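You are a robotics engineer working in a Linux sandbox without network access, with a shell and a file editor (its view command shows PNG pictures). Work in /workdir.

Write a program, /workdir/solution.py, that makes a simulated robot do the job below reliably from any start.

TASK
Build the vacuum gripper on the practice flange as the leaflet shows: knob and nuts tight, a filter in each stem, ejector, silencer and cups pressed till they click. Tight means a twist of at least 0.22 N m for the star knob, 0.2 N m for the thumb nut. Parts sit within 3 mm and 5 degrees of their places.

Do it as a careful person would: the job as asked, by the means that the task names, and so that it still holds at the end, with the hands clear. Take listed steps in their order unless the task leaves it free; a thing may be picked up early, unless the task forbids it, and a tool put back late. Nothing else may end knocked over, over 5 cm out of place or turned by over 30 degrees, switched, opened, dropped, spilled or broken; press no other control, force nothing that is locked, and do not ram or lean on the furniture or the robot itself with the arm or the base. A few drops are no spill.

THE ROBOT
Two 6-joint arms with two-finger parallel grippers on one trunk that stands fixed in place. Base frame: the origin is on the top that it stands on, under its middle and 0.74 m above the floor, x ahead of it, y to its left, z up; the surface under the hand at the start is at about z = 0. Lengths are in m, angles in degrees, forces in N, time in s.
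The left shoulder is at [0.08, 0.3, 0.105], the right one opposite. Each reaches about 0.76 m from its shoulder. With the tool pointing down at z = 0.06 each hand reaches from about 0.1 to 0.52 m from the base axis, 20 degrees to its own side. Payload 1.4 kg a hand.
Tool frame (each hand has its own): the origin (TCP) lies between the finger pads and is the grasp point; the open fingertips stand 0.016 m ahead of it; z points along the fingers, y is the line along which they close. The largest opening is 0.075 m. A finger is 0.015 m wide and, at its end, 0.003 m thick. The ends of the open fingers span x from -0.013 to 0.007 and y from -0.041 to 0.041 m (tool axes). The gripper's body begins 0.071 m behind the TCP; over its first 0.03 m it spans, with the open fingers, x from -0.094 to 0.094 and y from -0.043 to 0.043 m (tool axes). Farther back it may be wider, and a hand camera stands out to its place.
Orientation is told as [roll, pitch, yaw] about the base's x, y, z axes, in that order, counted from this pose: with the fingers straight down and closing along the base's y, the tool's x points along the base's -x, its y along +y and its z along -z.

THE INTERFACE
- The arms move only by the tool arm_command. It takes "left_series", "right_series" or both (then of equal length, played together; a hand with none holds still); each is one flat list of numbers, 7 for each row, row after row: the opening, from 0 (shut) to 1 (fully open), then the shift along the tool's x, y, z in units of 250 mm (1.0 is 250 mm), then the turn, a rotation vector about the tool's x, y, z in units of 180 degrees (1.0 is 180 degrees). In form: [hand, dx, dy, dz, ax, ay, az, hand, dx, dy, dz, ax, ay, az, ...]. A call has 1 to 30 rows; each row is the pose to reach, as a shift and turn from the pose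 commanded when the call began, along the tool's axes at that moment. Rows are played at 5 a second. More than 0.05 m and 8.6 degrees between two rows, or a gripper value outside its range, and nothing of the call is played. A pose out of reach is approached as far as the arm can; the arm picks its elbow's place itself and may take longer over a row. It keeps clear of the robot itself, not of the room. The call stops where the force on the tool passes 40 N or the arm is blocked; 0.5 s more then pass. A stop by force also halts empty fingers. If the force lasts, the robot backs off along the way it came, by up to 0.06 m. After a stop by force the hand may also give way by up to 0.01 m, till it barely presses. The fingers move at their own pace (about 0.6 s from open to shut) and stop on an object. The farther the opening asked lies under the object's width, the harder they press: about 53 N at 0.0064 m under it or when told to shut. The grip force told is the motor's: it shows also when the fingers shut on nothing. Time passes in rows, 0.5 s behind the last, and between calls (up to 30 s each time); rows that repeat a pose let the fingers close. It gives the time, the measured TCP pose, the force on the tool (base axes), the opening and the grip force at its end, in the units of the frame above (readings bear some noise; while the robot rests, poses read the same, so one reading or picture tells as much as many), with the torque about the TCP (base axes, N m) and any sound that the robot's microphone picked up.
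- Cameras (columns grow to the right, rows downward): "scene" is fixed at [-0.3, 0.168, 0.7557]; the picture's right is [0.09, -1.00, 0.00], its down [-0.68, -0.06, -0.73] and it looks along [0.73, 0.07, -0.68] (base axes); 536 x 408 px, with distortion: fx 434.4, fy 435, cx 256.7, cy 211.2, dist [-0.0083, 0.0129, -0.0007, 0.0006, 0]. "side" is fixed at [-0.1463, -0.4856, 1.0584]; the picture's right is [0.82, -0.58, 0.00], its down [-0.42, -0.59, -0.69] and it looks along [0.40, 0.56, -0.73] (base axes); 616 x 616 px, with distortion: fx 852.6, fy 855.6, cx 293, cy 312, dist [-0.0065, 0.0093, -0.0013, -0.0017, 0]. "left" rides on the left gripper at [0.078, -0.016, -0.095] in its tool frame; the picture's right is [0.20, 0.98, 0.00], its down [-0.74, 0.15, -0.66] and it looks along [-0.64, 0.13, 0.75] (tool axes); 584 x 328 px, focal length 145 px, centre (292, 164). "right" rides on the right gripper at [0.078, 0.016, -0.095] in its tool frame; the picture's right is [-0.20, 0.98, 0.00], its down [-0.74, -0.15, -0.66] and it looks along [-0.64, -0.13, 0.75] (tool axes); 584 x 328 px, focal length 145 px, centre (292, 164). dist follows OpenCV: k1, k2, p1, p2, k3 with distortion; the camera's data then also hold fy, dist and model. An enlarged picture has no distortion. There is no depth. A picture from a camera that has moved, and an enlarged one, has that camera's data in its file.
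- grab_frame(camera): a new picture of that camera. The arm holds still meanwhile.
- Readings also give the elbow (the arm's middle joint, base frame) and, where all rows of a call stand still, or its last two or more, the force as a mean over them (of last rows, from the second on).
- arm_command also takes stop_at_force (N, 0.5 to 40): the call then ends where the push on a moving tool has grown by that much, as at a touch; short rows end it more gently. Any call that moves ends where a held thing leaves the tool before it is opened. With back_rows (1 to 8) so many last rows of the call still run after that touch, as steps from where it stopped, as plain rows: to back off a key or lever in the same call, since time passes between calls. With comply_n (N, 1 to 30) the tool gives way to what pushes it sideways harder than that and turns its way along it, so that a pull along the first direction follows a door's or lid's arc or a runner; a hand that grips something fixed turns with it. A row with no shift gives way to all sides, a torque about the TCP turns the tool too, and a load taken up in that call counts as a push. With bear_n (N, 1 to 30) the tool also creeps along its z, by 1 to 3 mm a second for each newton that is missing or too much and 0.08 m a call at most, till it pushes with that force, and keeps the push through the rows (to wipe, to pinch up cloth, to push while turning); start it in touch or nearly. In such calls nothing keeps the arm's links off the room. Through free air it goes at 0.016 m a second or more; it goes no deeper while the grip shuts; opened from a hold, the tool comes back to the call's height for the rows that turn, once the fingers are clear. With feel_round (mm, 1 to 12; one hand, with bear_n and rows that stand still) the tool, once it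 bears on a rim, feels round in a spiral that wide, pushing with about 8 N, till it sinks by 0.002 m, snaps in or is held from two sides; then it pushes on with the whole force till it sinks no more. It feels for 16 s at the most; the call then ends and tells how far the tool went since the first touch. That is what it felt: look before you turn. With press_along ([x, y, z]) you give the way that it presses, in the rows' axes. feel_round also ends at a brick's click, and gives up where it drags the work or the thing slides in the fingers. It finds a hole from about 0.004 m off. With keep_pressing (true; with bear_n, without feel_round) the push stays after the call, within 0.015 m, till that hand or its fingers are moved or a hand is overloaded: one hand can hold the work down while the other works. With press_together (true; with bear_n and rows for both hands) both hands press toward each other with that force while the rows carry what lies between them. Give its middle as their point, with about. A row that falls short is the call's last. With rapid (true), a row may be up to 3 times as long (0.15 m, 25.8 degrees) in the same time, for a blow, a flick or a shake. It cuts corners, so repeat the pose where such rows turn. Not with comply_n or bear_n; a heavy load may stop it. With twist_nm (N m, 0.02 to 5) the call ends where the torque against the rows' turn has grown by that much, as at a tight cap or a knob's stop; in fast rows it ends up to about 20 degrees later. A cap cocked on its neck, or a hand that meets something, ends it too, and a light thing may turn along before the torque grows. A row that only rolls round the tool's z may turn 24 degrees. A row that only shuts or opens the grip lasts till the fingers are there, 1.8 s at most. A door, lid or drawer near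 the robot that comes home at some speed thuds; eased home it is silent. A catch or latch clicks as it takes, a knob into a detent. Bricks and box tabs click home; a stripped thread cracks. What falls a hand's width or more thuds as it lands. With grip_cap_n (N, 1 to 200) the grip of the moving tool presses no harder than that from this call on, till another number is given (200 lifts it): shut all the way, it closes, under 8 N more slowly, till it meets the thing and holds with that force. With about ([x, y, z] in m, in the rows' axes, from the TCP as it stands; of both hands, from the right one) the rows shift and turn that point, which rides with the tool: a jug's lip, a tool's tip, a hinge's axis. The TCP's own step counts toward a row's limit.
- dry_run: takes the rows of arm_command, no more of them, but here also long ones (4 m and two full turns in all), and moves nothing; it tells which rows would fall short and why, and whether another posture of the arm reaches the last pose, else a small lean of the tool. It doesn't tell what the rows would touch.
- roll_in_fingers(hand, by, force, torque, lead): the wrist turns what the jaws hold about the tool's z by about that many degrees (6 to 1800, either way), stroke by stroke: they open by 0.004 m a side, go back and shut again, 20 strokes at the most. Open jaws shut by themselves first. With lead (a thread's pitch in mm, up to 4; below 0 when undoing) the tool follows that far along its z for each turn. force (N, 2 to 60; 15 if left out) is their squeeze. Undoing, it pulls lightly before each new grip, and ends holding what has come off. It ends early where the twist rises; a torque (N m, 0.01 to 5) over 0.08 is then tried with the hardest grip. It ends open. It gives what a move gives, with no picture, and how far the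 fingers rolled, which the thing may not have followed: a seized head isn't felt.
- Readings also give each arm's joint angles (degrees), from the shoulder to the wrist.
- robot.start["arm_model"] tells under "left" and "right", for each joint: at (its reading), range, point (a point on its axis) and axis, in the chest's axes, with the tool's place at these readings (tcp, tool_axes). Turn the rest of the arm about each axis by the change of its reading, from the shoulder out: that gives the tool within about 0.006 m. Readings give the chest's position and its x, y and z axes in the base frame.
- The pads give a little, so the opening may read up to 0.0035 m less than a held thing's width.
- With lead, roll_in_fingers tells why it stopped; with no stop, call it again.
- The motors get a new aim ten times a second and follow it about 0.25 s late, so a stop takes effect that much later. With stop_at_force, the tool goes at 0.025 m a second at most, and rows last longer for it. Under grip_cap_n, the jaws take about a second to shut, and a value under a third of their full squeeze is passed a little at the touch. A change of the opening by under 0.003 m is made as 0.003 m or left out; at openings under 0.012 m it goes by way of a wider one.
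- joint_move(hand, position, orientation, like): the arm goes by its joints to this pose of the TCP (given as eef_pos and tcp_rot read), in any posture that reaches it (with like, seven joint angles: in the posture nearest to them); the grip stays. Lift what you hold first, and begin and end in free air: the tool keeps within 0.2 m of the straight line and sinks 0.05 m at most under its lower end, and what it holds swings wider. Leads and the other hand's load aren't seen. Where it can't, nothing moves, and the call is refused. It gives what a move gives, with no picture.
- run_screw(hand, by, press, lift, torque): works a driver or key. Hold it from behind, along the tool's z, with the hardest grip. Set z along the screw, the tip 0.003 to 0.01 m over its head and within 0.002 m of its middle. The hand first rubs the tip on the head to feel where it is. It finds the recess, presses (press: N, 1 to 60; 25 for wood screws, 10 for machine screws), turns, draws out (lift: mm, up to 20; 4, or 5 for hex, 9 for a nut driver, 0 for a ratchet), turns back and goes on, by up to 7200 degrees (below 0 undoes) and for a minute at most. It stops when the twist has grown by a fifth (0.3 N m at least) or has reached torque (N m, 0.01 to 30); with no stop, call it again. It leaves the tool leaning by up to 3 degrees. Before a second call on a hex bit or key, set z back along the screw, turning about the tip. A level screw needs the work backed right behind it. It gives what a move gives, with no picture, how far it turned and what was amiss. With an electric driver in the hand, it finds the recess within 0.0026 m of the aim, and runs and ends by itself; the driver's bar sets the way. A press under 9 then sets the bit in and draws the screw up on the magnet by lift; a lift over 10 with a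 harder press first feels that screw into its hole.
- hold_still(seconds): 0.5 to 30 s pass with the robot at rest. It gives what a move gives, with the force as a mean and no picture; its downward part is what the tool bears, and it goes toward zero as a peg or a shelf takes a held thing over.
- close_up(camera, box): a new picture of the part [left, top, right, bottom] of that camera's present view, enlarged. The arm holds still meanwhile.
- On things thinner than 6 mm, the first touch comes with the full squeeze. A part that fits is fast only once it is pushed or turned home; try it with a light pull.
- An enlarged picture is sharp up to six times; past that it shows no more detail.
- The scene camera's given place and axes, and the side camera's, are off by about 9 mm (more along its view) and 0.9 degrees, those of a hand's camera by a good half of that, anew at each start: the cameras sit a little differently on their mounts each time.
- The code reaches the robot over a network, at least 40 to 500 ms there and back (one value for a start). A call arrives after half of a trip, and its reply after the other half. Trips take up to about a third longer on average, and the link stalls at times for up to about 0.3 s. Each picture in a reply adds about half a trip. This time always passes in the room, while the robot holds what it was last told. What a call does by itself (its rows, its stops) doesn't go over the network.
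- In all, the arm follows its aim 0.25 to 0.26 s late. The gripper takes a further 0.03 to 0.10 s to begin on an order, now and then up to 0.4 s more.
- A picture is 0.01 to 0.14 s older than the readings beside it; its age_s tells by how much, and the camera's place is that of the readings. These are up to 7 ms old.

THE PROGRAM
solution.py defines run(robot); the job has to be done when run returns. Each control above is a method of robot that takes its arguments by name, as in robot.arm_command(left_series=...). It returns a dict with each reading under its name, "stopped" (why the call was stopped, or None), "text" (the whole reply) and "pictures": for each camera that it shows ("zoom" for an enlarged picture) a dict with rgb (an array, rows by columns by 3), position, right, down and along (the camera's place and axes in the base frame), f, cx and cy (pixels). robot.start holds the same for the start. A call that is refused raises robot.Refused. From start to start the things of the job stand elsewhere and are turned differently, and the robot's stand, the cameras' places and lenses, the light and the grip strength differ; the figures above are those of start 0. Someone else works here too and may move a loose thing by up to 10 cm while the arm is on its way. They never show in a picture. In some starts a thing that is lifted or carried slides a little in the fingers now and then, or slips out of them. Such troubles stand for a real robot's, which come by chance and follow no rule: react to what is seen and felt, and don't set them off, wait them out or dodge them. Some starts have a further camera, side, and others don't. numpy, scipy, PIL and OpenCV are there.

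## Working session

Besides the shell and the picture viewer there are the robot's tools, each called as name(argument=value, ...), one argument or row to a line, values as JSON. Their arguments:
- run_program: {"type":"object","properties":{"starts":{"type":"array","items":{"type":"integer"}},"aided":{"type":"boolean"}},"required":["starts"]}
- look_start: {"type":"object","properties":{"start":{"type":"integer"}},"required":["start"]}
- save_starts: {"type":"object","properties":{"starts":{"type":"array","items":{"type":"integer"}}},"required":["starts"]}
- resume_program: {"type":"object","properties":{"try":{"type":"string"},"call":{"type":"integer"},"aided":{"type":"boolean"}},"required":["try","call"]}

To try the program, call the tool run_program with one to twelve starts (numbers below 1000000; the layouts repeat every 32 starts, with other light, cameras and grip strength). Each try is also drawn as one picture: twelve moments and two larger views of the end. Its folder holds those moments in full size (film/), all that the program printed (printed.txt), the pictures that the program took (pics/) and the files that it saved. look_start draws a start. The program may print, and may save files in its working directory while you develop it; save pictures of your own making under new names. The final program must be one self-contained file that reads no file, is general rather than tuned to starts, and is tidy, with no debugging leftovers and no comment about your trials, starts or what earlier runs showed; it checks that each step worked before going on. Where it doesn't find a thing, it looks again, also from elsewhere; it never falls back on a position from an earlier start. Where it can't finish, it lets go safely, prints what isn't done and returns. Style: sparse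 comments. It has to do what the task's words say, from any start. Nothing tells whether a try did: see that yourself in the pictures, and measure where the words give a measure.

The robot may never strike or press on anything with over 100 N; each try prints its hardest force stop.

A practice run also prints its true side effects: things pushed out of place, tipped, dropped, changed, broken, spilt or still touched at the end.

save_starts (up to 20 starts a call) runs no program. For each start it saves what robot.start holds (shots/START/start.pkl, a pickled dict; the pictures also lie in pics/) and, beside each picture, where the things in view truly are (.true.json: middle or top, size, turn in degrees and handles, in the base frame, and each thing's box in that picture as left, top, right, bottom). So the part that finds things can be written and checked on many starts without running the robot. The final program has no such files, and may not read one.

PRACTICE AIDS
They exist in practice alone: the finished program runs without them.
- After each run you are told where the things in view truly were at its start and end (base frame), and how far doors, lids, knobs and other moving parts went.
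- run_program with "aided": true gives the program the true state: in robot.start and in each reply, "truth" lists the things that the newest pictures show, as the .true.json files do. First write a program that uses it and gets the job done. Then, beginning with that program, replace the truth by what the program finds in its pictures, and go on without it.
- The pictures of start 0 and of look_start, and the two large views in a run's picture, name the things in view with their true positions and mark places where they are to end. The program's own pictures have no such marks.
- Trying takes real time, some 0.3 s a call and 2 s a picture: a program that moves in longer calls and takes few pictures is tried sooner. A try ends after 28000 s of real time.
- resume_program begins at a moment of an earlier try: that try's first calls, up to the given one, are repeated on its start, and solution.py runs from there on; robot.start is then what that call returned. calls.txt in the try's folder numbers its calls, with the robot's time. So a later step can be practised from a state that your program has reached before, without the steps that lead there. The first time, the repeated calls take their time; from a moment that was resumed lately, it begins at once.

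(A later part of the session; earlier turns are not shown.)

run_program(
  starts=[164,165,166,167,168,169,170,171,172,173,174,175],
)

```text
start 164: the program ran to its end; ended at 1464 s after 880 calls; force stops 0; side effects: none; picture: runs/064_start164/film.png
truly, at the start (base frame, m): gripper frame middle [0.545, 0.533, 0.02], turned -131.0 degrees; cup stem middle [0.421, 0.054, 0.029], turned -135.0 degrees; filter middle [0.385, 0.089, 0.016], turned -135.0 degrees; cup stem middle [0.387, 0.02, 0.029], turned -135.0 degrees; filter middle [0.351, 0.055, 0.016], turned -135.0 degrees; cup stem middle [0.353, -0.014, 0.029], turned -135.0 degrees; filter middle [0.317, 0.021, 0.016], turned -135.0 degrees; cup stem middle [0.319, -0.048, 0.029], turned -135.0 degrees; filter middle [0.283, -0.013, 0.016], turned -135.0 degrees; keeper plate middle [0.636, 0.369, 0.016], turned -43.0 degrees; keeper plate middle [0.688, 0.32, 0.016], turned -43.0 degrees; star knob middle [0.221, 0.241, 0.008], turned -146.0 degrees; suction cup middle [0.366, 0.269, 0.018], turned -140.0 degrees; suction cup middle [0.301, 0.136, 0.018], turned -164.0 degrees; suction cup middle [0.16, 0.124, 0.018], turned -163.0 degrees; suction cup middle [0.129, 0.0, 0.018], turned -119.0 degrees
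truly, at the end (base frame, m): gripper frame middle [0.451, 0.26, 0.062], turned -135.0 degrees; cup stem middle [0.426, 0.163, 0.073], turned -121.0 degrees; cup stem middle [0.478, 0.357, 0.073], turned -87.0 degrees; filter middle [0.549, 0.287, 0.098], turned -98.0 degrees; cup stem middle [0.355, 0.234, 0.073], turned -100.0 degrees; filter middle [0.355, 0.234, 0.098], turned -100.0 degrees; cup stem middle [0.549, 0.286, 0.073], turned -84.0 degrees; filter middle [0.478, 0.357, 0.098], turned -73.0 degrees; keeper plate middle [0.514, 0.322, 0.066], turned -135.0 degrees; keeper plate middle [0.39, 0.198, 0.066], turned -135.0 degrees; star knob middle [0.451, 0.26, 0.066], turned -142.0 degrees; suction cup middle [0.478, 0.357, 0.107], turned -127.0 degrees; suction cup middle [0.426, 0.163, 0.107], turned -151.0 degrees; suction cup middle [0.355, 0.234, 0.107], turned -86.0 degrees; suction cup middle [0.549, 0.286, 0.107], turned -44.0 degrees; thumb nut middle [0.513, 0.322, 0.078], turned -67.0 degrees
The gripper is built.
calls 880 real 1825 cpu 107

start 165: the program ran to its end; ended at 1386 s after 812 calls; force stops 0; side effects: none; picture: runs/064_start165/film.png
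truly, at the start (base frame, m): gripper frame middle [0.236, 0.434, 0.02], turned -84.0 degrees; cup stem middle [0.459, -0.042, 0.029], turned -91.0 degrees; filter middle [0.409, -0.041, 0.016], turned -91.0 degrees; cup stem middle [0.458, -0.09, 0.029], turned -91.0 degrees; filter middle [0.408, -0.088, 0.016], turned -91.0 degrees; cup stem middle [0.457, -0.138, 0.029], turned -91.0 degrees; filter middle [0.407, -0.136, 0.016], turned -91.0 degrees; cup stem middle [0.455, -0.186, 0.029], turned -91.0 degrees; filter middle [0.405, -0.184, 0.016], turned -91.0 degrees; keeper plate middle [0.363, 0.485, 0.016], turned -6.0 degrees; keeper plate middle [0.435, 0.478, 0.016], turned -6.0 degrees; star knob middle [0.193, 0.05, 0.008], turned -60.0 degrees; suction cup middle [0.17, -0.024, 0.018], turned -64.0 degrees; suction cup middle [0.21, -0.096, 0.018], turned -94.0 degrees; suction cup middle [0.196, -0.177, 0.018], turned -75.0 degrees; suction cup middle [0.29, -0.259, 0.018], turned -59.0 degrees
truly, at the end (base frame, m): gripper frame middle [0.285, 0.152, 0.062], turned -90.0 degrees; cup stem middle [0.335, 0.065, 0.073], turned -90.0 degrees; filter middle [0.335, 0.065, 0.098], turned -88.0 degrees; cup stem middle [0.235, 0.065, 0.073], turned -100.0 degrees; cup stem middle [0.336, 0.239, 0.073], turned -56.0 degrees; cup stem middle [0.236, 0.239, 0.073], turned -15.0 degrees; filter middle [0.237, 0.239, 0.098], turned -25.0 degrees; keeper plate middle [0.285, 0.065, 0.066], turned -90.0 degrees; keeper plate middle [0.286, 0.239, 0.066], turned -90.0 degrees; star knob middle [0.285, 0.152, 0.066], turned 109.0 degrees; suction cup middle [0.335, 0.065, 0.107], turned -32.0 degrees; suction cup middle [0.235, 0.065, 0.107], turned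 -78.0 degrees; suction cup middle [0.336, 0.239, 0.107], turned -13.0 degrees; suction cup middle [0.236, 0.239, 0.107], turned 22.0 degrees; thumb nut middle [0.286, 0.239, 0.078], turned 45.0 degrees; thumb nut middle [0.285, 0.065, 0.078], turned -75.0 degrees
The gripper is built.
calls 812 real 1638 cpu 89

start 166: the program ran to its end; ended at 1314 s after 780 calls; force stops 0; side effects: none; picture: runs/064_start166/film.png
truly, at the start (base frame, m): gripper frame middle [0.2, 0.018, 0.02], turned -79.0 degrees; cup stem middle [0.455, -0.388, 0.029], turned -89.0 degrees; filter middle [0.405, -0.389, 0.016], turned -89.0 degrees; cup stem middle [0.456, -0.436, 0.029], turned -89.0 degrees; filter middle [0.406, -0.437, 0.016], turned -89.0 degrees; cup stem middle [0.457, -0.484, 0.029], turned -89.0 degrees; filter middle [0.407, -0.485, 0.016], turned -89.0 degrees; cup stem middle [0.459, -0.532, 0.029], turned -89.0 degrees; filter middle [0.409, -0.533, 0.016], turned -89.0 degrees; keeper plate middle [0.365, 0.067, 0.016], turned -18.0 degrees; keeper plate middle [0.433, 0.045, 0.016], turned -18.0 degrees; star knob middle [0.17, -0.324, 0.008], turned -127.0 degrees; suction cup middle [0.294, -0.428, 0.018], turned -82.0 degrees; suction cup middle [0.194, -0.431, 0.018], turned -69.0 degrees; suction cup middle [0.329, -0.545, 0.018], turned -66.0 degrees; suction cup middle [0.381, -0.665, 0.018], turned -129.0 degrees
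truly, at the end (base frame, m): gripper frame middle [0.285, -0.248, 0.062], turned -90.0 degrees; cup stem middle [0.235, -0.335, 0.073], turned -103.0 degrees; filter middle [0.235, -0.335, 0.098], turned -116.0 degrees; cup stem middle [0.335, -0.334, 0.073], turned -78.0 degrees; filter middle [0.336, -0.161, 0.098], turned -39.0 degrees; cup stem middle [0.336, -0.161, 0.073], turned -37.0 degrees; filter middle [0.236, -0.16, 0.098], turned -21.0 degrees; cup stem middle [0.236, -0.16, 0.073], turned -18.0 degrees; filter middle [0.335, -0.335, 0.098], turned -62.0 degrees; keeper plate middle [0.286, -0.161, 0.066], turned -90.0 degrees; keeper plate middle [0.286, -0.334, 0.066], turned -90.0 degrees; star knob middle [0.285, -0.248, 0.066], turned 41.0 degrees; suction cup middle [0.236, -0.16, 0.107], turned 7.0 degrees; suction cup middle [0.235, -0.335, 0.107], turned -15.0 degrees; suction cup middle [0.336, -0.161, 0.107], turned 5.0 degrees; suction cup middle [0.335, -0.334, 0.107], turned -86.0 degrees
cup: the cup was not where it had been
The gripper is built.
calls 780 real 1517 cpu 107

start 167: the program ran to its end; ended at 1563 s after 927 calls; force stops 0; side effects: none; picture: runs/064_start167/film.png
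truly, at the start (base frame, m): gripper frame middle [0.544, 0.436, 0.02], turned -140.0 degrees; cup stem middle [0.485, 0.101, 0.029], turned -140.0 degrees; filter middle [0.453, 0.14, 0.016], turned -140.0 degrees; cup stem middle [0.448, 0.071, 0.029], turned -140.0 degrees; filter middle [0.416, 0.109, 0.016], turned -140.0 degrees; cup stem middle [0.411, 0.04, 0.029], turned -140.0 degrees; filter middle [0.379, 0.079, 0.016], turned -140.0 degrees; cup stem middle [0.374, 0.01, 0.029], turned -140.0 degrees; filter middle [0.342, 0.048, 0.016], turned -140.0 degrees; keeper plate middle [0.746, 0.369, 0.016], turned -26.0 degrees; keeper plate middle [0.81, 0.338, 0.016], turned -26.0 degrees; star knob middle [0.307, 0.229, 0.008], turned -128.0 degrees; suction cup middle [0.332, 0.288, 0.018], turned -132.0 degrees; suction cup middle [0.288, 0.111, 0.018], turned -155.0 degrees; suction cup middle [0.162, 0.105, 0.018], turned -173.0 degrees; suction cup middle [0.151, -0.053, 0.018], turned -168.0 degrees
truly, at the end (base frame, m): gripper frame middle [0.451, 0.26, 0.062], turned -135.0 degrees; cup stem middle [0.478, 0.356, 0.073], turned -108.0 degrees; filter middle [0.549, 0.286, 0.098], turned -121.0 degrees; cup stem middle [0.549, 0.285, 0.073], turned -111.0 degrees; filter middle [0.355, 0.233, 0.098], turned -35.0 degrees; cup stem middle [0.354, 0.234, 0.073], turned -116.0 degrees; filter middle [0.425, 0.163, 0.098], turned -126.0 degrees; cup stem middle [0.425, 0.163, 0.073], turned -119.0 degrees; filter middle [0.479, 0.357, 0.098], turned -91.0 degrees; keeper plate middle [0.39, 0.198, 0.066], turned -135.0 degrees; keeper plate middle [0.514, 0.321, 0.066], turned -135.0 degrees; star knob middle [0.451, 0.26, 0.066], turned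 -77.0 degrees; suction cup middle [0.354, 0.234, 0.107], turned -152.0 degrees; suction cup middle [0.549, 0.285, 0.107], turned -117.0 degrees; suction cup middle [0.425, 0.163, 0.107], turned -99.0 degrees; suction cup middle [0.478, 0.356, 0.107], turned -84.0 degrees
cup: the cup was not where it had been
The gripper is built.
calls 927 real 1884 cpu 121

start 168: the program ran to its end; ended at 1507 s after 905 calls; force stops 0; side effects: none; picture: runs/064_start168/film.png
truly, at the start (base frame, m): gripper frame middle [0.526, 0.474, 0.02], turned -167.0 degrees; cup stem middle [0.44, 0.07, 0.029], turned -126.0 degrees; filter middle [0.399, 0.099, 0.016], turned -126.0 degrees; cup stem middle [0.412, 0.031, 0.029], turned -126.0 degrees; filter middle [0.371, 0.06, 0.016], turned -126.0 degrees; cup stem middle [0.384, -0.008, 0.029], turned -126.0 degrees; filter middle [0.343, 0.021, 0.016], turned -126.0 degrees; cup stem middle [0.356, -0.047, 0.029], turned -126.0 degrees; filter middle [0.315, -0.018, 0.016], turned -126.0 degrees; keeper plate middle [0.698, 0.418, 0.016], turned -41.0 degrees; keeper plate middle [0.752, 0.37, 0.016], turned -41.0 degrees; star knob middle [0.331, 0.239, 0.008], turned -132.0 degrees; suction cup middle [0.498, 0.151, 0.018], turned -140.0 degrees; suction cup middle [0.312, 0.165, 0.018], turned -125.0 degrees; suction cup middle [0.192, 0.142, 0.018], turned -170.0 degrees; suction cup middle [0.215, 0.06, 0.018], turned -105.0 degrees
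truly, at the end (base frame, m): gripper frame middle [0.451, 0.26, 0.062], turned -135.0 degrees; cup stem middle [0.355, 0.234, 0.073], turned -107.0 degrees; filter middle [0.355, 0.234, 0.098], turned -122.0 degrees; cup stem middle [0.478, 0.357, 0.073], turned -80.0 degrees; filter middle [0.425, 0.163, 0.098], turned -108.0 degrees; cup stem middle [0.425, 0.163, 0.073], turned -102.0 degrees; filter middle [0.479, 0.356, 0.098], turned -73.0 degrees; cup stem middle [0.549, 0.286, 0.073], turned -77.0 degrees; keeper plate middle [0.391, 0.198, 0.066], turned -135.0 degrees; keeper plate middle [0.514, 0.321, 0.066], turned -135.0 degrees; star knob middle [0.451, 0.26, 0.066], turned -60.0 degrees; suction cup middle [0.549, 0.286, 0.107], turned -123.0 degrees; suction cup middle [0.425, 0.163, 0.107], turned -101.0 degrees; suction cup middle [0.355, 0.234, 0.107], turned -101.0 degrees; suction cup middle [0.478, 0.356, 0.107], turned -38.0 degrees; thumb nut middle [0.39, 0.198, 0.078], turned -106.0 degrees
The gripper is built.
calls 905 real 1757 cpu 115

start 169: the program ran to its end; ended at 1408 s after 854 calls; force stops 0; side effects: none; picture: runs/064_start169/film.png
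truly, at the start (base frame, m): gripper frame middle [0.558, 0.412, 0.02], turned -131.0 degrees; cup stem middle [0.476, 0.043, 0.029], turned -143.0 degrees; filter middle [0.446, 0.083, 0.016], turned -143.0 degrees; cup stem middle [0.438, 0.014, 0.029], turned -143.0 degrees; filter middle [0.408, 0.054, 0.016], turned -143.0 degrees; cup stem middle [0.399, -0.015, 0.029], turned -143.0 degrees; filter middle [0.369, 0.025, 0.016], turned -143.0 degrees; cup stem middle [0.361, -0.043, 0.029], turned -143.0 degrees; filter middle [0.331, -0.004, 0.016], turned -143.0 degrees; keeper plate middle [0.76, 0.388, 0.016], turned -55.0 degrees; keeper plate middle [0.802, 0.329, 0.016], turned -55.0 degrees; star knob middle [0.35, 0.221, 0.008], turned -117.0 degrees; suction cup middle [0.254, 0.238, 0.018], turned -152.0 degrees; suction cup middle [0.291, 0.177, 0.018], turned -152.0 degrees; suction cup middle [0.258, 0.056, 0.018], turned -114.0 degrees; suction cup middle [0.148, 0.059, 0.018], turned -148.0 degrees
truly, at the end (base frame, m): gripper frame middle [0.45, 0.26, 0.062], turned -135.0 degrees; cup stem middle [0.476, 0.357, 0.073], turned -103.0 degrees; filter middle [0.424, 0.163, 0.098], turned -135.0 degrees; cup stem middle [0.547, 0.287, 0.073], turned -107.0 degrees; filter middle [0.476, 0.357, 0.098], turned -99.0 degrees; cup stem middle [0.424, 0.163, 0.073], turned -121.0 degrees; filter middle [0.548, 0.286, 0.098], turned -103.0 degrees; cup stem middle [0.353, 0.233, 0.073], turned -107.0 degrees; filter middle [0.354, 0.233, 0.098], turned -108.0 degrees; keeper plate middle [0.513, 0.322, 0.066], turned -135.0 degrees; keeper plate middle [0.389, 0.198, 0.066], turned -135.0 degrees; star knob middle [0.451, 0.26, 0.066],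 turned -45.0 degrees; suction cup middle [0.353, 0.233, 0.107], turned -162.0 degrees; suction cup middle [0.424, 0.163, 0.107], turned -145.0 degrees; suction cup middle [0.547, 0.287, 0.107], turned -64.0 degrees; suction cup middle [0.476, 0.357, 0.107], turned -68.0 degrees
The gripper is built.
calls 854 real 1663 cpu 104

start 170: the program ran to its end; ended at 1739 s after 954 calls; force stops 0; side effects: none; picture: runs/064_start170/film.png
truly, at the start (base frame, m): gripper frame middle [0.512, 0.46, 0.02], turned -151.0 degrees; cup stem middle [0.471, 0.062, 0.029], turned -146.0 degrees; filter middle [0.443, 0.103, 0.016], turned -146.0 degrees; cup stem middle [0.431, 0.035, 0.029], turned -146.0 degrees; filter middle [0.403, 0.076, 0.016], turned -146.0 degrees; cup stem middle [0.391, 0.008, 0.029], turned -146.0 degrees; filter middle [0.363, 0.049, 0.016], turned -146.0 degrees; cup stem middle [0.352, -0.02, 0.029], turned -146.0 degrees; filter middle [0.324, 0.022, 0.016], turned -146.0 degrees; keeper plate middle [0.668, 0.343, 0.016], turned -45.0 degrees; keeper plate middle [0.719, 0.292, 0.016], turned -45.0 degrees; star knob middle [0.323, 0.26, 0.008], turned -163.0 degrees; suction cup middle [0.328, 0.138, 0.018], turned -138.0 degrees; suction cup middle [0.265, 0.097, 0.018], turned -127.0 degrees; suction cup middle [0.215, 0.189, 0.018], turned -128.0 degrees; suction cup middle [0.16, 0.019, 0.018], turned -126.0 degrees
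truly, at the end (base frame, m): gripper frame middle [0.451, 0.26, 0.062], turned -135.0 degrees; cup stem middle [0.548, 0.286, 0.073], turned -118.0 degrees; filter middle [0.355, 0.233, 0.098], turned -116.0 degrees; cup stem middle [0.355, 0.233, 0.073], turned -121.0 degrees; cup stem middle [0.426, 0.163, 0.073], turned -126.0 degrees; cup stem middle [0.477, 0.357, 0.073], turned -90.0 degrees; filter middle [0.426, 0.162, 0.098], turned -120.0 degrees; keeper plate middle [0.391, 0.198, 0.066], turned -135.0 degrees; keeper plate middle [0.513, 0.322, 0.066], turned -135.0 degrees; star knob middle [0.451, 0.26, 0.066], turned -84.0 degrees; suction cup middle [0.477, 0.357, 0.107], turned -98.0 degrees; suction cup middle [0.548, 0.287, 0.107], turned -83.0 degrees; suction cup middle [0.355, 0.233, 0.107], turned -149.0 degrees; suction cup middle [0.426, 0.163, 0.107], turned -64.0 degrees; thumb nut middle [0.39, 0.198, 0.078], turned 26.0 degrees; thumb nut middle [0.512, 0.322, 0.078], turned 12.0 degrees
nut: the arm stopped (stopped in row 7 (left hand): the held thing left the tool; the commanded pose is now the measured one)
cup: the cup was not where it had been
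The gripper is built.
calls 954 real 2408 cpu 293

start 171: the program ran to its end; ended at 1618 s after 860 calls; force stops 0; side effects: none; picture: runs/064_start171/film.png
truly, at the start (base frame, m): gripper frame middle [0.488, 0.497, 0.02], turned -122.0 degrees; cup stem middle [0.445, 0.007, 0.029], turned -138.0 degrees; filter middle [0.411, 0.044, 0.016], turned -138.0 degrees; cup stem middle [0.409, -0.025, 0.029], turned -138.0 degrees; filter middle [0.376, 0.012, 0.016], turned -138.0 degrees; cup stem middle [0.373, -0.057, 0.029], turned -138.0 degrees; filter middle [0.34, -0.02, 0.016], turned -138.0 degrees; cup stem middle [0.337, -0.089, 0.029], turned -138.0 degrees; filter middle [0.304, -0.052, 0.016], turned -138.0 degrees; keeper plate middle [0.612, 0.382, 0.016], turned -59.0 degrees; keeper plate middle [0.649, 0.32, 0.016], turned -59.0 degrees; star knob middle [0.359, 0.234, 0.008], turned -162.0 degrees; suction cup middle [0.338, 0.126, 0.018], turned -167.0 degrees; suction cup middle [0.256, 0.178, 0.018], turned -109.0 degrees; suction cup middle [0.225, 0.086, 0.018], turned -148.0 degrees; suction cup middle [0.149, -0.013, 0.018], turned -121.0 degrees
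truly, at the end (base frame, m): gripper frame middle [0.451, 0.26, 0.062], turned -135.0 degrees; cup stem middle [0.354, 0.234, 0.073], turned -113.0 degrees; filter middle [0.425, 0.163, 0.098], turned -123.0 degrees; cup stem middle [0.425, 0.163, 0.073], turned -116.0 degrees; filter middle [0.548, 0.285, 0.098], turned -98.0 degrees; cup stem middle [0.548, 0.285, 0.073], turned -91.0 degrees; filter middle [0.355, 0.233, 0.098], turned -102.0 degrees; cup stem middle [0.477, 0.356, 0.073], turned -76.0 degrees; filter middle [0.477, 0.357, 0.098], turned -74.0 degrees; keeper plate middle [0.512, 0.321, 0.066], turned -135.0 degrees; keeper plate middle [0.391, 0.198, 0.066], turned -135.0 degrees; star knob middle [0.451, 0.26, 0.066], turned -106.0 degrees; suction cup middle [0.354, 0.234, 0.107], turned -132.0 degrees; suction cup middle [0.425, 0.163, 0.107], turned -95.0 degrees; suction cup middle [0.548, 0.285, 0.107], turned -97.0 degrees; suction cup middle [0.477, 0.356, 0.107], turned -37.0 degrees
The gripper is built.
calls 860 real 1827 cpu 90

start 172: the program ran to its end; ended at 1529 s after 859 calls; force stops 0; side effects: none; picture: runs/064_start172/film.png
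truly, at the start (base frame, m): gripper frame middle [0.507, 0.44, 0.02], turned -131.0 degrees; cup stem middle [0.449, 0.118, 0.029], turned -130.0 degrees; filter middle [0.411, 0.15, 0.016], turned -130.0 degrees; cup stem middle [0.418, 0.081, 0.029], turned -130.0 degrees; filter middle [0.38, 0.114, 0.016], turned -130.0 degrees; cup stem middle [0.387, 0.045, 0.029], turned -130.0 degrees; filter middle [0.349, 0.077, 0.016], turned -130.0 degrees; cup stem middle [0.356, 0.008, 0.029], turned -130.0 degrees; filter middle [0.318, 0.04, 0.016], turned -130.0 degrees; keeper plate middle [0.667, 0.389, 0.016], turned -42.0 degrees; keeper plate middle [0.721, 0.341, 0.016], turned -42.0 degrees; star knob middle [0.248, 0.241, 0.008], turned -124.0 degrees; suction cup middle [0.32, 0.266, 0.018], turned -144.0 degrees; suction cup middle [0.249, 0.122, 0.018], turned -125.0 degrees; suction cup middle [0.205, 0.047, 0.018], turned -118.0 degrees; suction cup middle [0.058, 0.072, 0.018], turned -105.0 degrees
truly, at the end (base frame, m): gripper frame middle [0.451, 0.26, 0.062], turned -135.0 degrees; cup stem middle [0.355, 0.234, 0.073], turned -103.0 degrees; filter middle [0.549, 0.286, 0.098], turned -109.0 degrees; cup stem middle [0.425, 0.163, 0.073], turned -119.0 degrees; filter middle [0.355, 0.234, 0.098], turned -113.0 degrees; cup stem middle [0.478, 0.356, 0.073], turned -84.0 degrees; filter middle [0.478, 0.356, 0.098], turned -85.0 degrees; cup stem middle [0.549, 0.286, 0.073], turned -87.0 degrees; filter middle [0.425, 0.163, 0.098], turned -105.0 degrees; keeper plate middle [0.39, 0.198, 0.066], turned -135.0 degrees; keeper plate middle [0.514, 0.321, 0.066], turned -135.0 degrees; star knob middle [0.451, 0.26, 0.066], turned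 -75.0 degrees; suction cup middle [0.425, 0.163, 0.107], turned -139.0 degrees; suction cup middle [0.478, 0.356, 0.107], turned -72.0 degrees; suction cup middle [0.549, 0.286, 0.107], turned -58.0 degrees; suction cup middle [0.355, 0.234, 0.107], turned 18.0 degrees
The gripper is built.
calls 859 real 1775 cpu 111

start 173: the program ran to its end; ended at 1634 s after 871 calls; force stops 0; side effects: none; picture: runs/064_start173/film.png
truly, at the start (base frame, m): gripper frame middle [0.468, 0.456, 0.02], turned -109.0 degrees; cup stem middle [0.481, 0.084, 0.029], turned -130.0 degrees; filter middle [0.442, 0.116, 0.016], turned -130.0 degrees; cup stem middle [0.45, 0.047, 0.029], turned -130.0 degrees; filter middle [0.411, 0.079, 0.016], turned -130.0 degrees; cup stem middle [0.419, 0.011, 0.029], turned -130.0 degrees; filter middle [0.381, 0.043, 0.016], turned -130.0 degrees; cup stem middle [0.388, -0.026, 0.029], turned -130.0 degrees; filter middle [0.35, 0.006, 0.016], turned -130.0 degrees; keeper plate middle [0.727, 0.447, 0.016], turned -63.0 degrees; keeper plate middle [0.759, 0.382, 0.016], turned -63.0 degrees; star knob middle [0.28, 0.242, 0.008], turned -117.0 degrees; suction cup middle [0.372, 0.22, 0.018], turned -102.0 degrees; suction cup middle [0.31, 0.108, 0.018], turned -135.0 degrees; suction cup middle [0.151, 0.117, 0.018], turned -149.0 degrees; suction cup middle [0.251, 0.083, 0.018], turned -133.0 degrees
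truly, at the end (base frame, m): gripper frame middle [0.451, 0.26, 0.062], turned -135.0 degrees; cup stem middle [0.425, 0.164, 0.073], turned -125.0 degrees; filter middle [0.354, 0.234, 0.098], turned -102.0 degrees; cup stem middle [0.547, 0.287, 0.073], turned -98.0 degrees; filter middle [0.476, 0.357, 0.098], turned -90.0 degrees; cup stem middle [0.477, 0.357, 0.073], turned -83.0 degrees; filter middle [0.548, 0.287, 0.098], turned -93.0 degrees; cup stem middle [0.354, 0.234, 0.073], turned -97.0 degrees; filter middle [0.425, 0.163, 0.098], turned -104.0 degrees; keeper plate middle [0.39, 0.198, 0.066], turned -135.0 degrees; keeper plate middle [0.513, 0.322, 0.066], turned -135.0 degrees; star knob middle [0.451, 0.26, 0.066], turned -45.0 degrees; suction cup middle [0.477, 0.357, 0.107], turned -109.0 degrees; suction cup middle [0.425, 0.164, 0.107], turned -119.0 degrees; suction cup middle [0.354, 0.234, 0.107], turned -68.0 degrees; suction cup middle [0.547, 0.287, 0.107], turned -85.0 degrees
The gripper is built.
calls 871 real 1961 cpu 105

start 174: the program ran to its end; ended at 1466 s after 884 calls; force stops 0; side effects: none; picture: runs/064_start174/film.png
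truly, at the start (base frame, m): gripper frame middle [0.585, 0.506, 0.02], turned -104.0 degrees; cup stem middle [0.468, 0.041, 0.029], turned -144.0 degrees; filter middle [0.439, 0.081, 0.016], turned -144.0 degrees; cup stem middle [0.429, 0.013, 0.029], turned -144.0 degrees; filter middle [0.4, 0.053, 0.016], turned -144.0 degrees; cup stem middle [0.39, -0.015, 0.029], turned -144.0 degrees; filter middle [0.361, 0.025, 0.016], turned -144.0 degrees; cup stem middle [0.351, -0.043, 0.029], turned -144.0 degrees; filter middle [0.322, -0.003, 0.016], turned -144.0 degrees; keeper plate middle [0.774, 0.337, 0.016], turned -41.0 degrees; keeper plate middle [0.829, 0.29, 0.016], turned -41.0 degrees; star knob middle [0.31, 0.22, 0.008], turned -131.0 degrees; suction cup middle [0.253, 0.175, 0.018], turned -119.0 degrees; suction cup middle [0.317, 0.137, 0.018], turned -137.0 degrees; suction cup middle [0.209, 0.07, 0.018], turned -162.0 degrees; suction cup middle [0.169, -0.035, 0.018], turned -126.0 degrees
truly, at the end (base frame, m): gripper frame middle [0.451, 0.26, 0.062], turned -135.0 degrees; cup stem middle [0.548, 0.285, 0.073], turned -114.0 degrees; filter middle [0.355, 0.234, 0.098], turned -127.0 degrees; cup stem middle [0.355, 0.234, 0.073], turned -119.0 degrees; filter middle [0.478, 0.356, 0.098], turned -100.0 degrees; cup stem middle [0.425, 0.163, 0.073], turned -121.0 degrees; filter middle [0.549, 0.285, 0.098], turned -103.0 degrees; cup stem middle [0.478, 0.356, 0.073], turned -87.0 degrees; filter middle [0.425, 0.162, 0.098], turned -117.0 degrees; keeper plate middle [0.514, 0.321, 0.066], turned -135.0 degrees; keeper plate middle [0.39, 0.198, 0.066], turned -135.0 degrees; star knob middle [0.451, 0.26, 0.066], turned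 -84.0 degrees; suction cup middle [0.478, 0.356, 0.107], turned -77.0 degrees; suction cup middle [0.548, 0.285, 0.107], turned -106.0 degrees; suction cup middle [0.425, 0.163, 0.107], turned -125.0 degrees; suction cup middle [0.355, 0.234, 0.107], turned -65.0 degrees
knob: the knob was not where it had been
The gripper is built.
calls 884 real 1705 cpu 108

start 175: the program ran to its end; ended at 1750 s after 918 calls; force stops 0; side effects: none; picture: runs/064_start175/film.png
truly, at the start (base frame, m): gripper frame middle [0.554, 0.4, 0.02], turned -137.0 degrees; cup stem middle [0.489, 0.1, 0.029], turned -140.0 degrees; filter middle [0.457, 0.138, 0.016], turned -140.0 degrees; cup stem middle [0.453, 0.069, 0.029], turned -140.0 degrees; filter middle [0.42, 0.107, 0.016], turned -140.0 degrees; cup stem middle [0.416, 0.037, 0.029], turned -140.0 degrees; filter middle [0.384, 0.075, 0.016], turned -140.0 degrees; cup stem middle [0.38, 0.006, 0.029], turned -140.0 degrees; filter middle [0.347, 0.044, 0.016], turned -140.0 degrees; keeper plate middle [0.738, 0.387, 0.016], turned -30.0 degrees; keeper plate middle [0.8, 0.351, 0.016], turned -30.0 degrees; star knob middle [0.288, 0.249, 0.008], turned -114.0 degrees; suction cup middle [0.372, 0.216, 0.018], turned -146.0 degrees; suction cup middle [0.255, 0.194, 0.018], turned -134.0 degrees; suction cup middle [0.247, -0.037, 0.018], turned -145.0 degrees; suction cup middle [0.155, -0.009, 0.018], turned -170.0 degrees
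truly, at the end (base frame, m): gripper frame middle [0.451, 0.26, 0.062], turned -135.0 degrees; cup stem middle [0.354, 0.234, 0.073], turned -126.0 degrees; filter middle [0.548, 0.285, 0.098], turned -120.0 degrees; cup stem middle [0.425, 0.163, 0.073], turned -129.0 degrees; filter middle [0.354, 0.234, 0.098], turned -94.0 degrees; cup stem middle [0.548, 0.285, 0.073], turned -106.0 degrees; filter middle [0.425, 0.163, 0.098], turned -124.0 degrees; cup stem middle [0.477, 0.356, 0.073], turned -90.0 degrees; filter middle [0.478, 0.357, 0.098], turned -91.0 degrees; keeper plate middle [0.513, 0.32, 0.066], turned -135.0 degrees; keeper plate middle [0.39, 0.198, 0.066], turned -135.0 degrees; star knob middle [0.451, 0.26, 0.066], turned -45.0 degrees; suction cup middle [0.548, 0.285, 0.107], turned -146.0 degrees; suction cup middle [0.477, 0.356, 0.107], turned -97.0 degrees; suction cup middle [0.354, 0.234, 0.107], turned -96.0 degrees; suction cup middle [0.425, 0.163, 0.107], turned -117.0 degrees
The gripper is built.
calls 918 real 1999 cpu 115
```

```bash
cd /workdir && ls && wc -l src/*.py && cat b.sh && cat strip.py
```

```text
__pycache__
_all.py
all.sh
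b.sh
build.sh
cal.py
cal0.pkl
calls.py
calls2.py
devlib.py
dm.py
dumps
e.py
ed.py
err0.pkl
final.py
found.pkl
idv.py
jq.py
last.sh
lay.pkl
lay.py
leaf.pkl
leaf.py
leaf2.py
mont.py
old
pics
refine.py
replay.py
resume.txt
rp.py
runs
shots
sim.py
sl.py
sl2.py
solution.py
src
start0
strip.py
study.py
study2.py
study3.py
t.py
t2.py
tfind.py
top.py
ts.py
ts2.py
v
w0.pkl
world0.py
   285 src/arm.py
    58 src/d.py
    92 src/dbg.py
   234 src/find.py
   319 src/job.py
   166 src/kin.py
    28 src/m.py
   273 src/plan.py
    14 src/r.py
   165 src/room.py
   168 src/shapes.py
   386 src/skills.py
   277 src/vision.py
   204 src/world.py
    15 src/x.py
    12 src/y.py
    16 src/z.py
  2712 total
#!/bin/bash
cd /workdir/src; cat $(for n in kin shapes vision world room arm find plan skills job dbg "$@"; do echo $n.py; done) > ../solution.py; python3 -m py_compile ../solution.py
import ast, re, sys
src = ''.join(open(f'/workdir/src/{n}.py').read() for n in 'kin shapes vision world room arm find plan skills job'.split())
head = open('/workdir/src/head.txt').read()
def debug(n):
    if isinstance(n, ast.Expr) and isinstance(n.value, ast.Call) and getattr(n.value.func, 'id', '') in ('note', 'draw', 'checkpoint'): return True
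    return isinstance(n, (ast.If, ast.For)) and not n.orelse and all(map(debug, n.body))
drop = set()
for n in ast.walk(ast.parse(src)):
    if isinstance(n, ast.stmt) and debug(n): drop |= set(range(n.lineno, n.end_lineno + 1))
out = head + ''.join(l for k, l in enumerate(src.splitlines(True), 1) if k not in drop)
out = re.sub(r'\n{4,}', '\n\n\n', out).replace('self.found', 'found')
tree = ast.parse(out)
open(sys.argv[1] if sys.argv[1:] else '/workdir/final.py', 'w').write(out)
words = re.findall(r'\w+', re.sub(r'#.*', '', out))
import collections; c = collections.Counter(words)
names = {n.name for n in ast.walk(tree) if isinstance(n, (ast.FunctionDef, ast.ClassDef))} | {n.id for n in ast.walk(tree) if isinstance(n, ast.Name) and isinstance(n.ctx, ast.Store)} | {n.attr for n in ast.walk(tree) if isinstance(n, ast.Attribute) and isinstance(n.ctx, ast.Store)}
print('lines', out.count('\n'), 'unused', sorted(n for n in names if c[n] < 2))
loads = {n.attr for n in ast.walk(tree) if isinstance(n, ast.Attribute) and isinstance(n.ctx, ast.Load)}
print('attrs never read', sorted({n.attr for n in ast.walk(tree) if isinstance(n, ast.Attribute) and isinstance(n.ctx, ast.Store)} - loads))
for f in ast.walk(tree):
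    if isinstance(f, ast.FunctionDef):
        st = {n.id for n in ast.walk(f) if isinstance(n, ast.Name) and isinstance(n.ctx, ast.Store)} | {a.arg for a in f.args.args}
        ld = {n.id for n in ast.walk(f) if isinstance(n, ast.Name) and isinstance(n.ctx, ast.Load)}
        if st - ld - {'_', 'self'}: print(' ', f.name, st - ld - {'_', 'self'})
print('long lines', sum(len(l) > 140 for l in out.split('\n')), 'max', max(map(len, out.split('\n'))), re.findall(r'note\(|draw\(|checkpoint|show\(', out))
print('methods never used', [f.name for k in tree.body if isinstance(k, ast.ClassDef) for f in k.body if isinstance(f, ast.FunctionDef) and f.name not in loads and f.name != '__init__'])
nl = {n.id for n in ast.walk(tree) if isinstance(n, ast.Name) and isinstance(n.ctx, ast.Load)}
print('globals never used', [t.id for k in tree.body if isinstance(k, ast.Assign) for t in ast.walk(k.targets[0]) if isinstance(t, ast.Name) and t.id not in nl] + [k.name for k in tree.body if isinstance(k, (ast.FunctionDef, ast.ClassDef)) and k.name not in nl])
```

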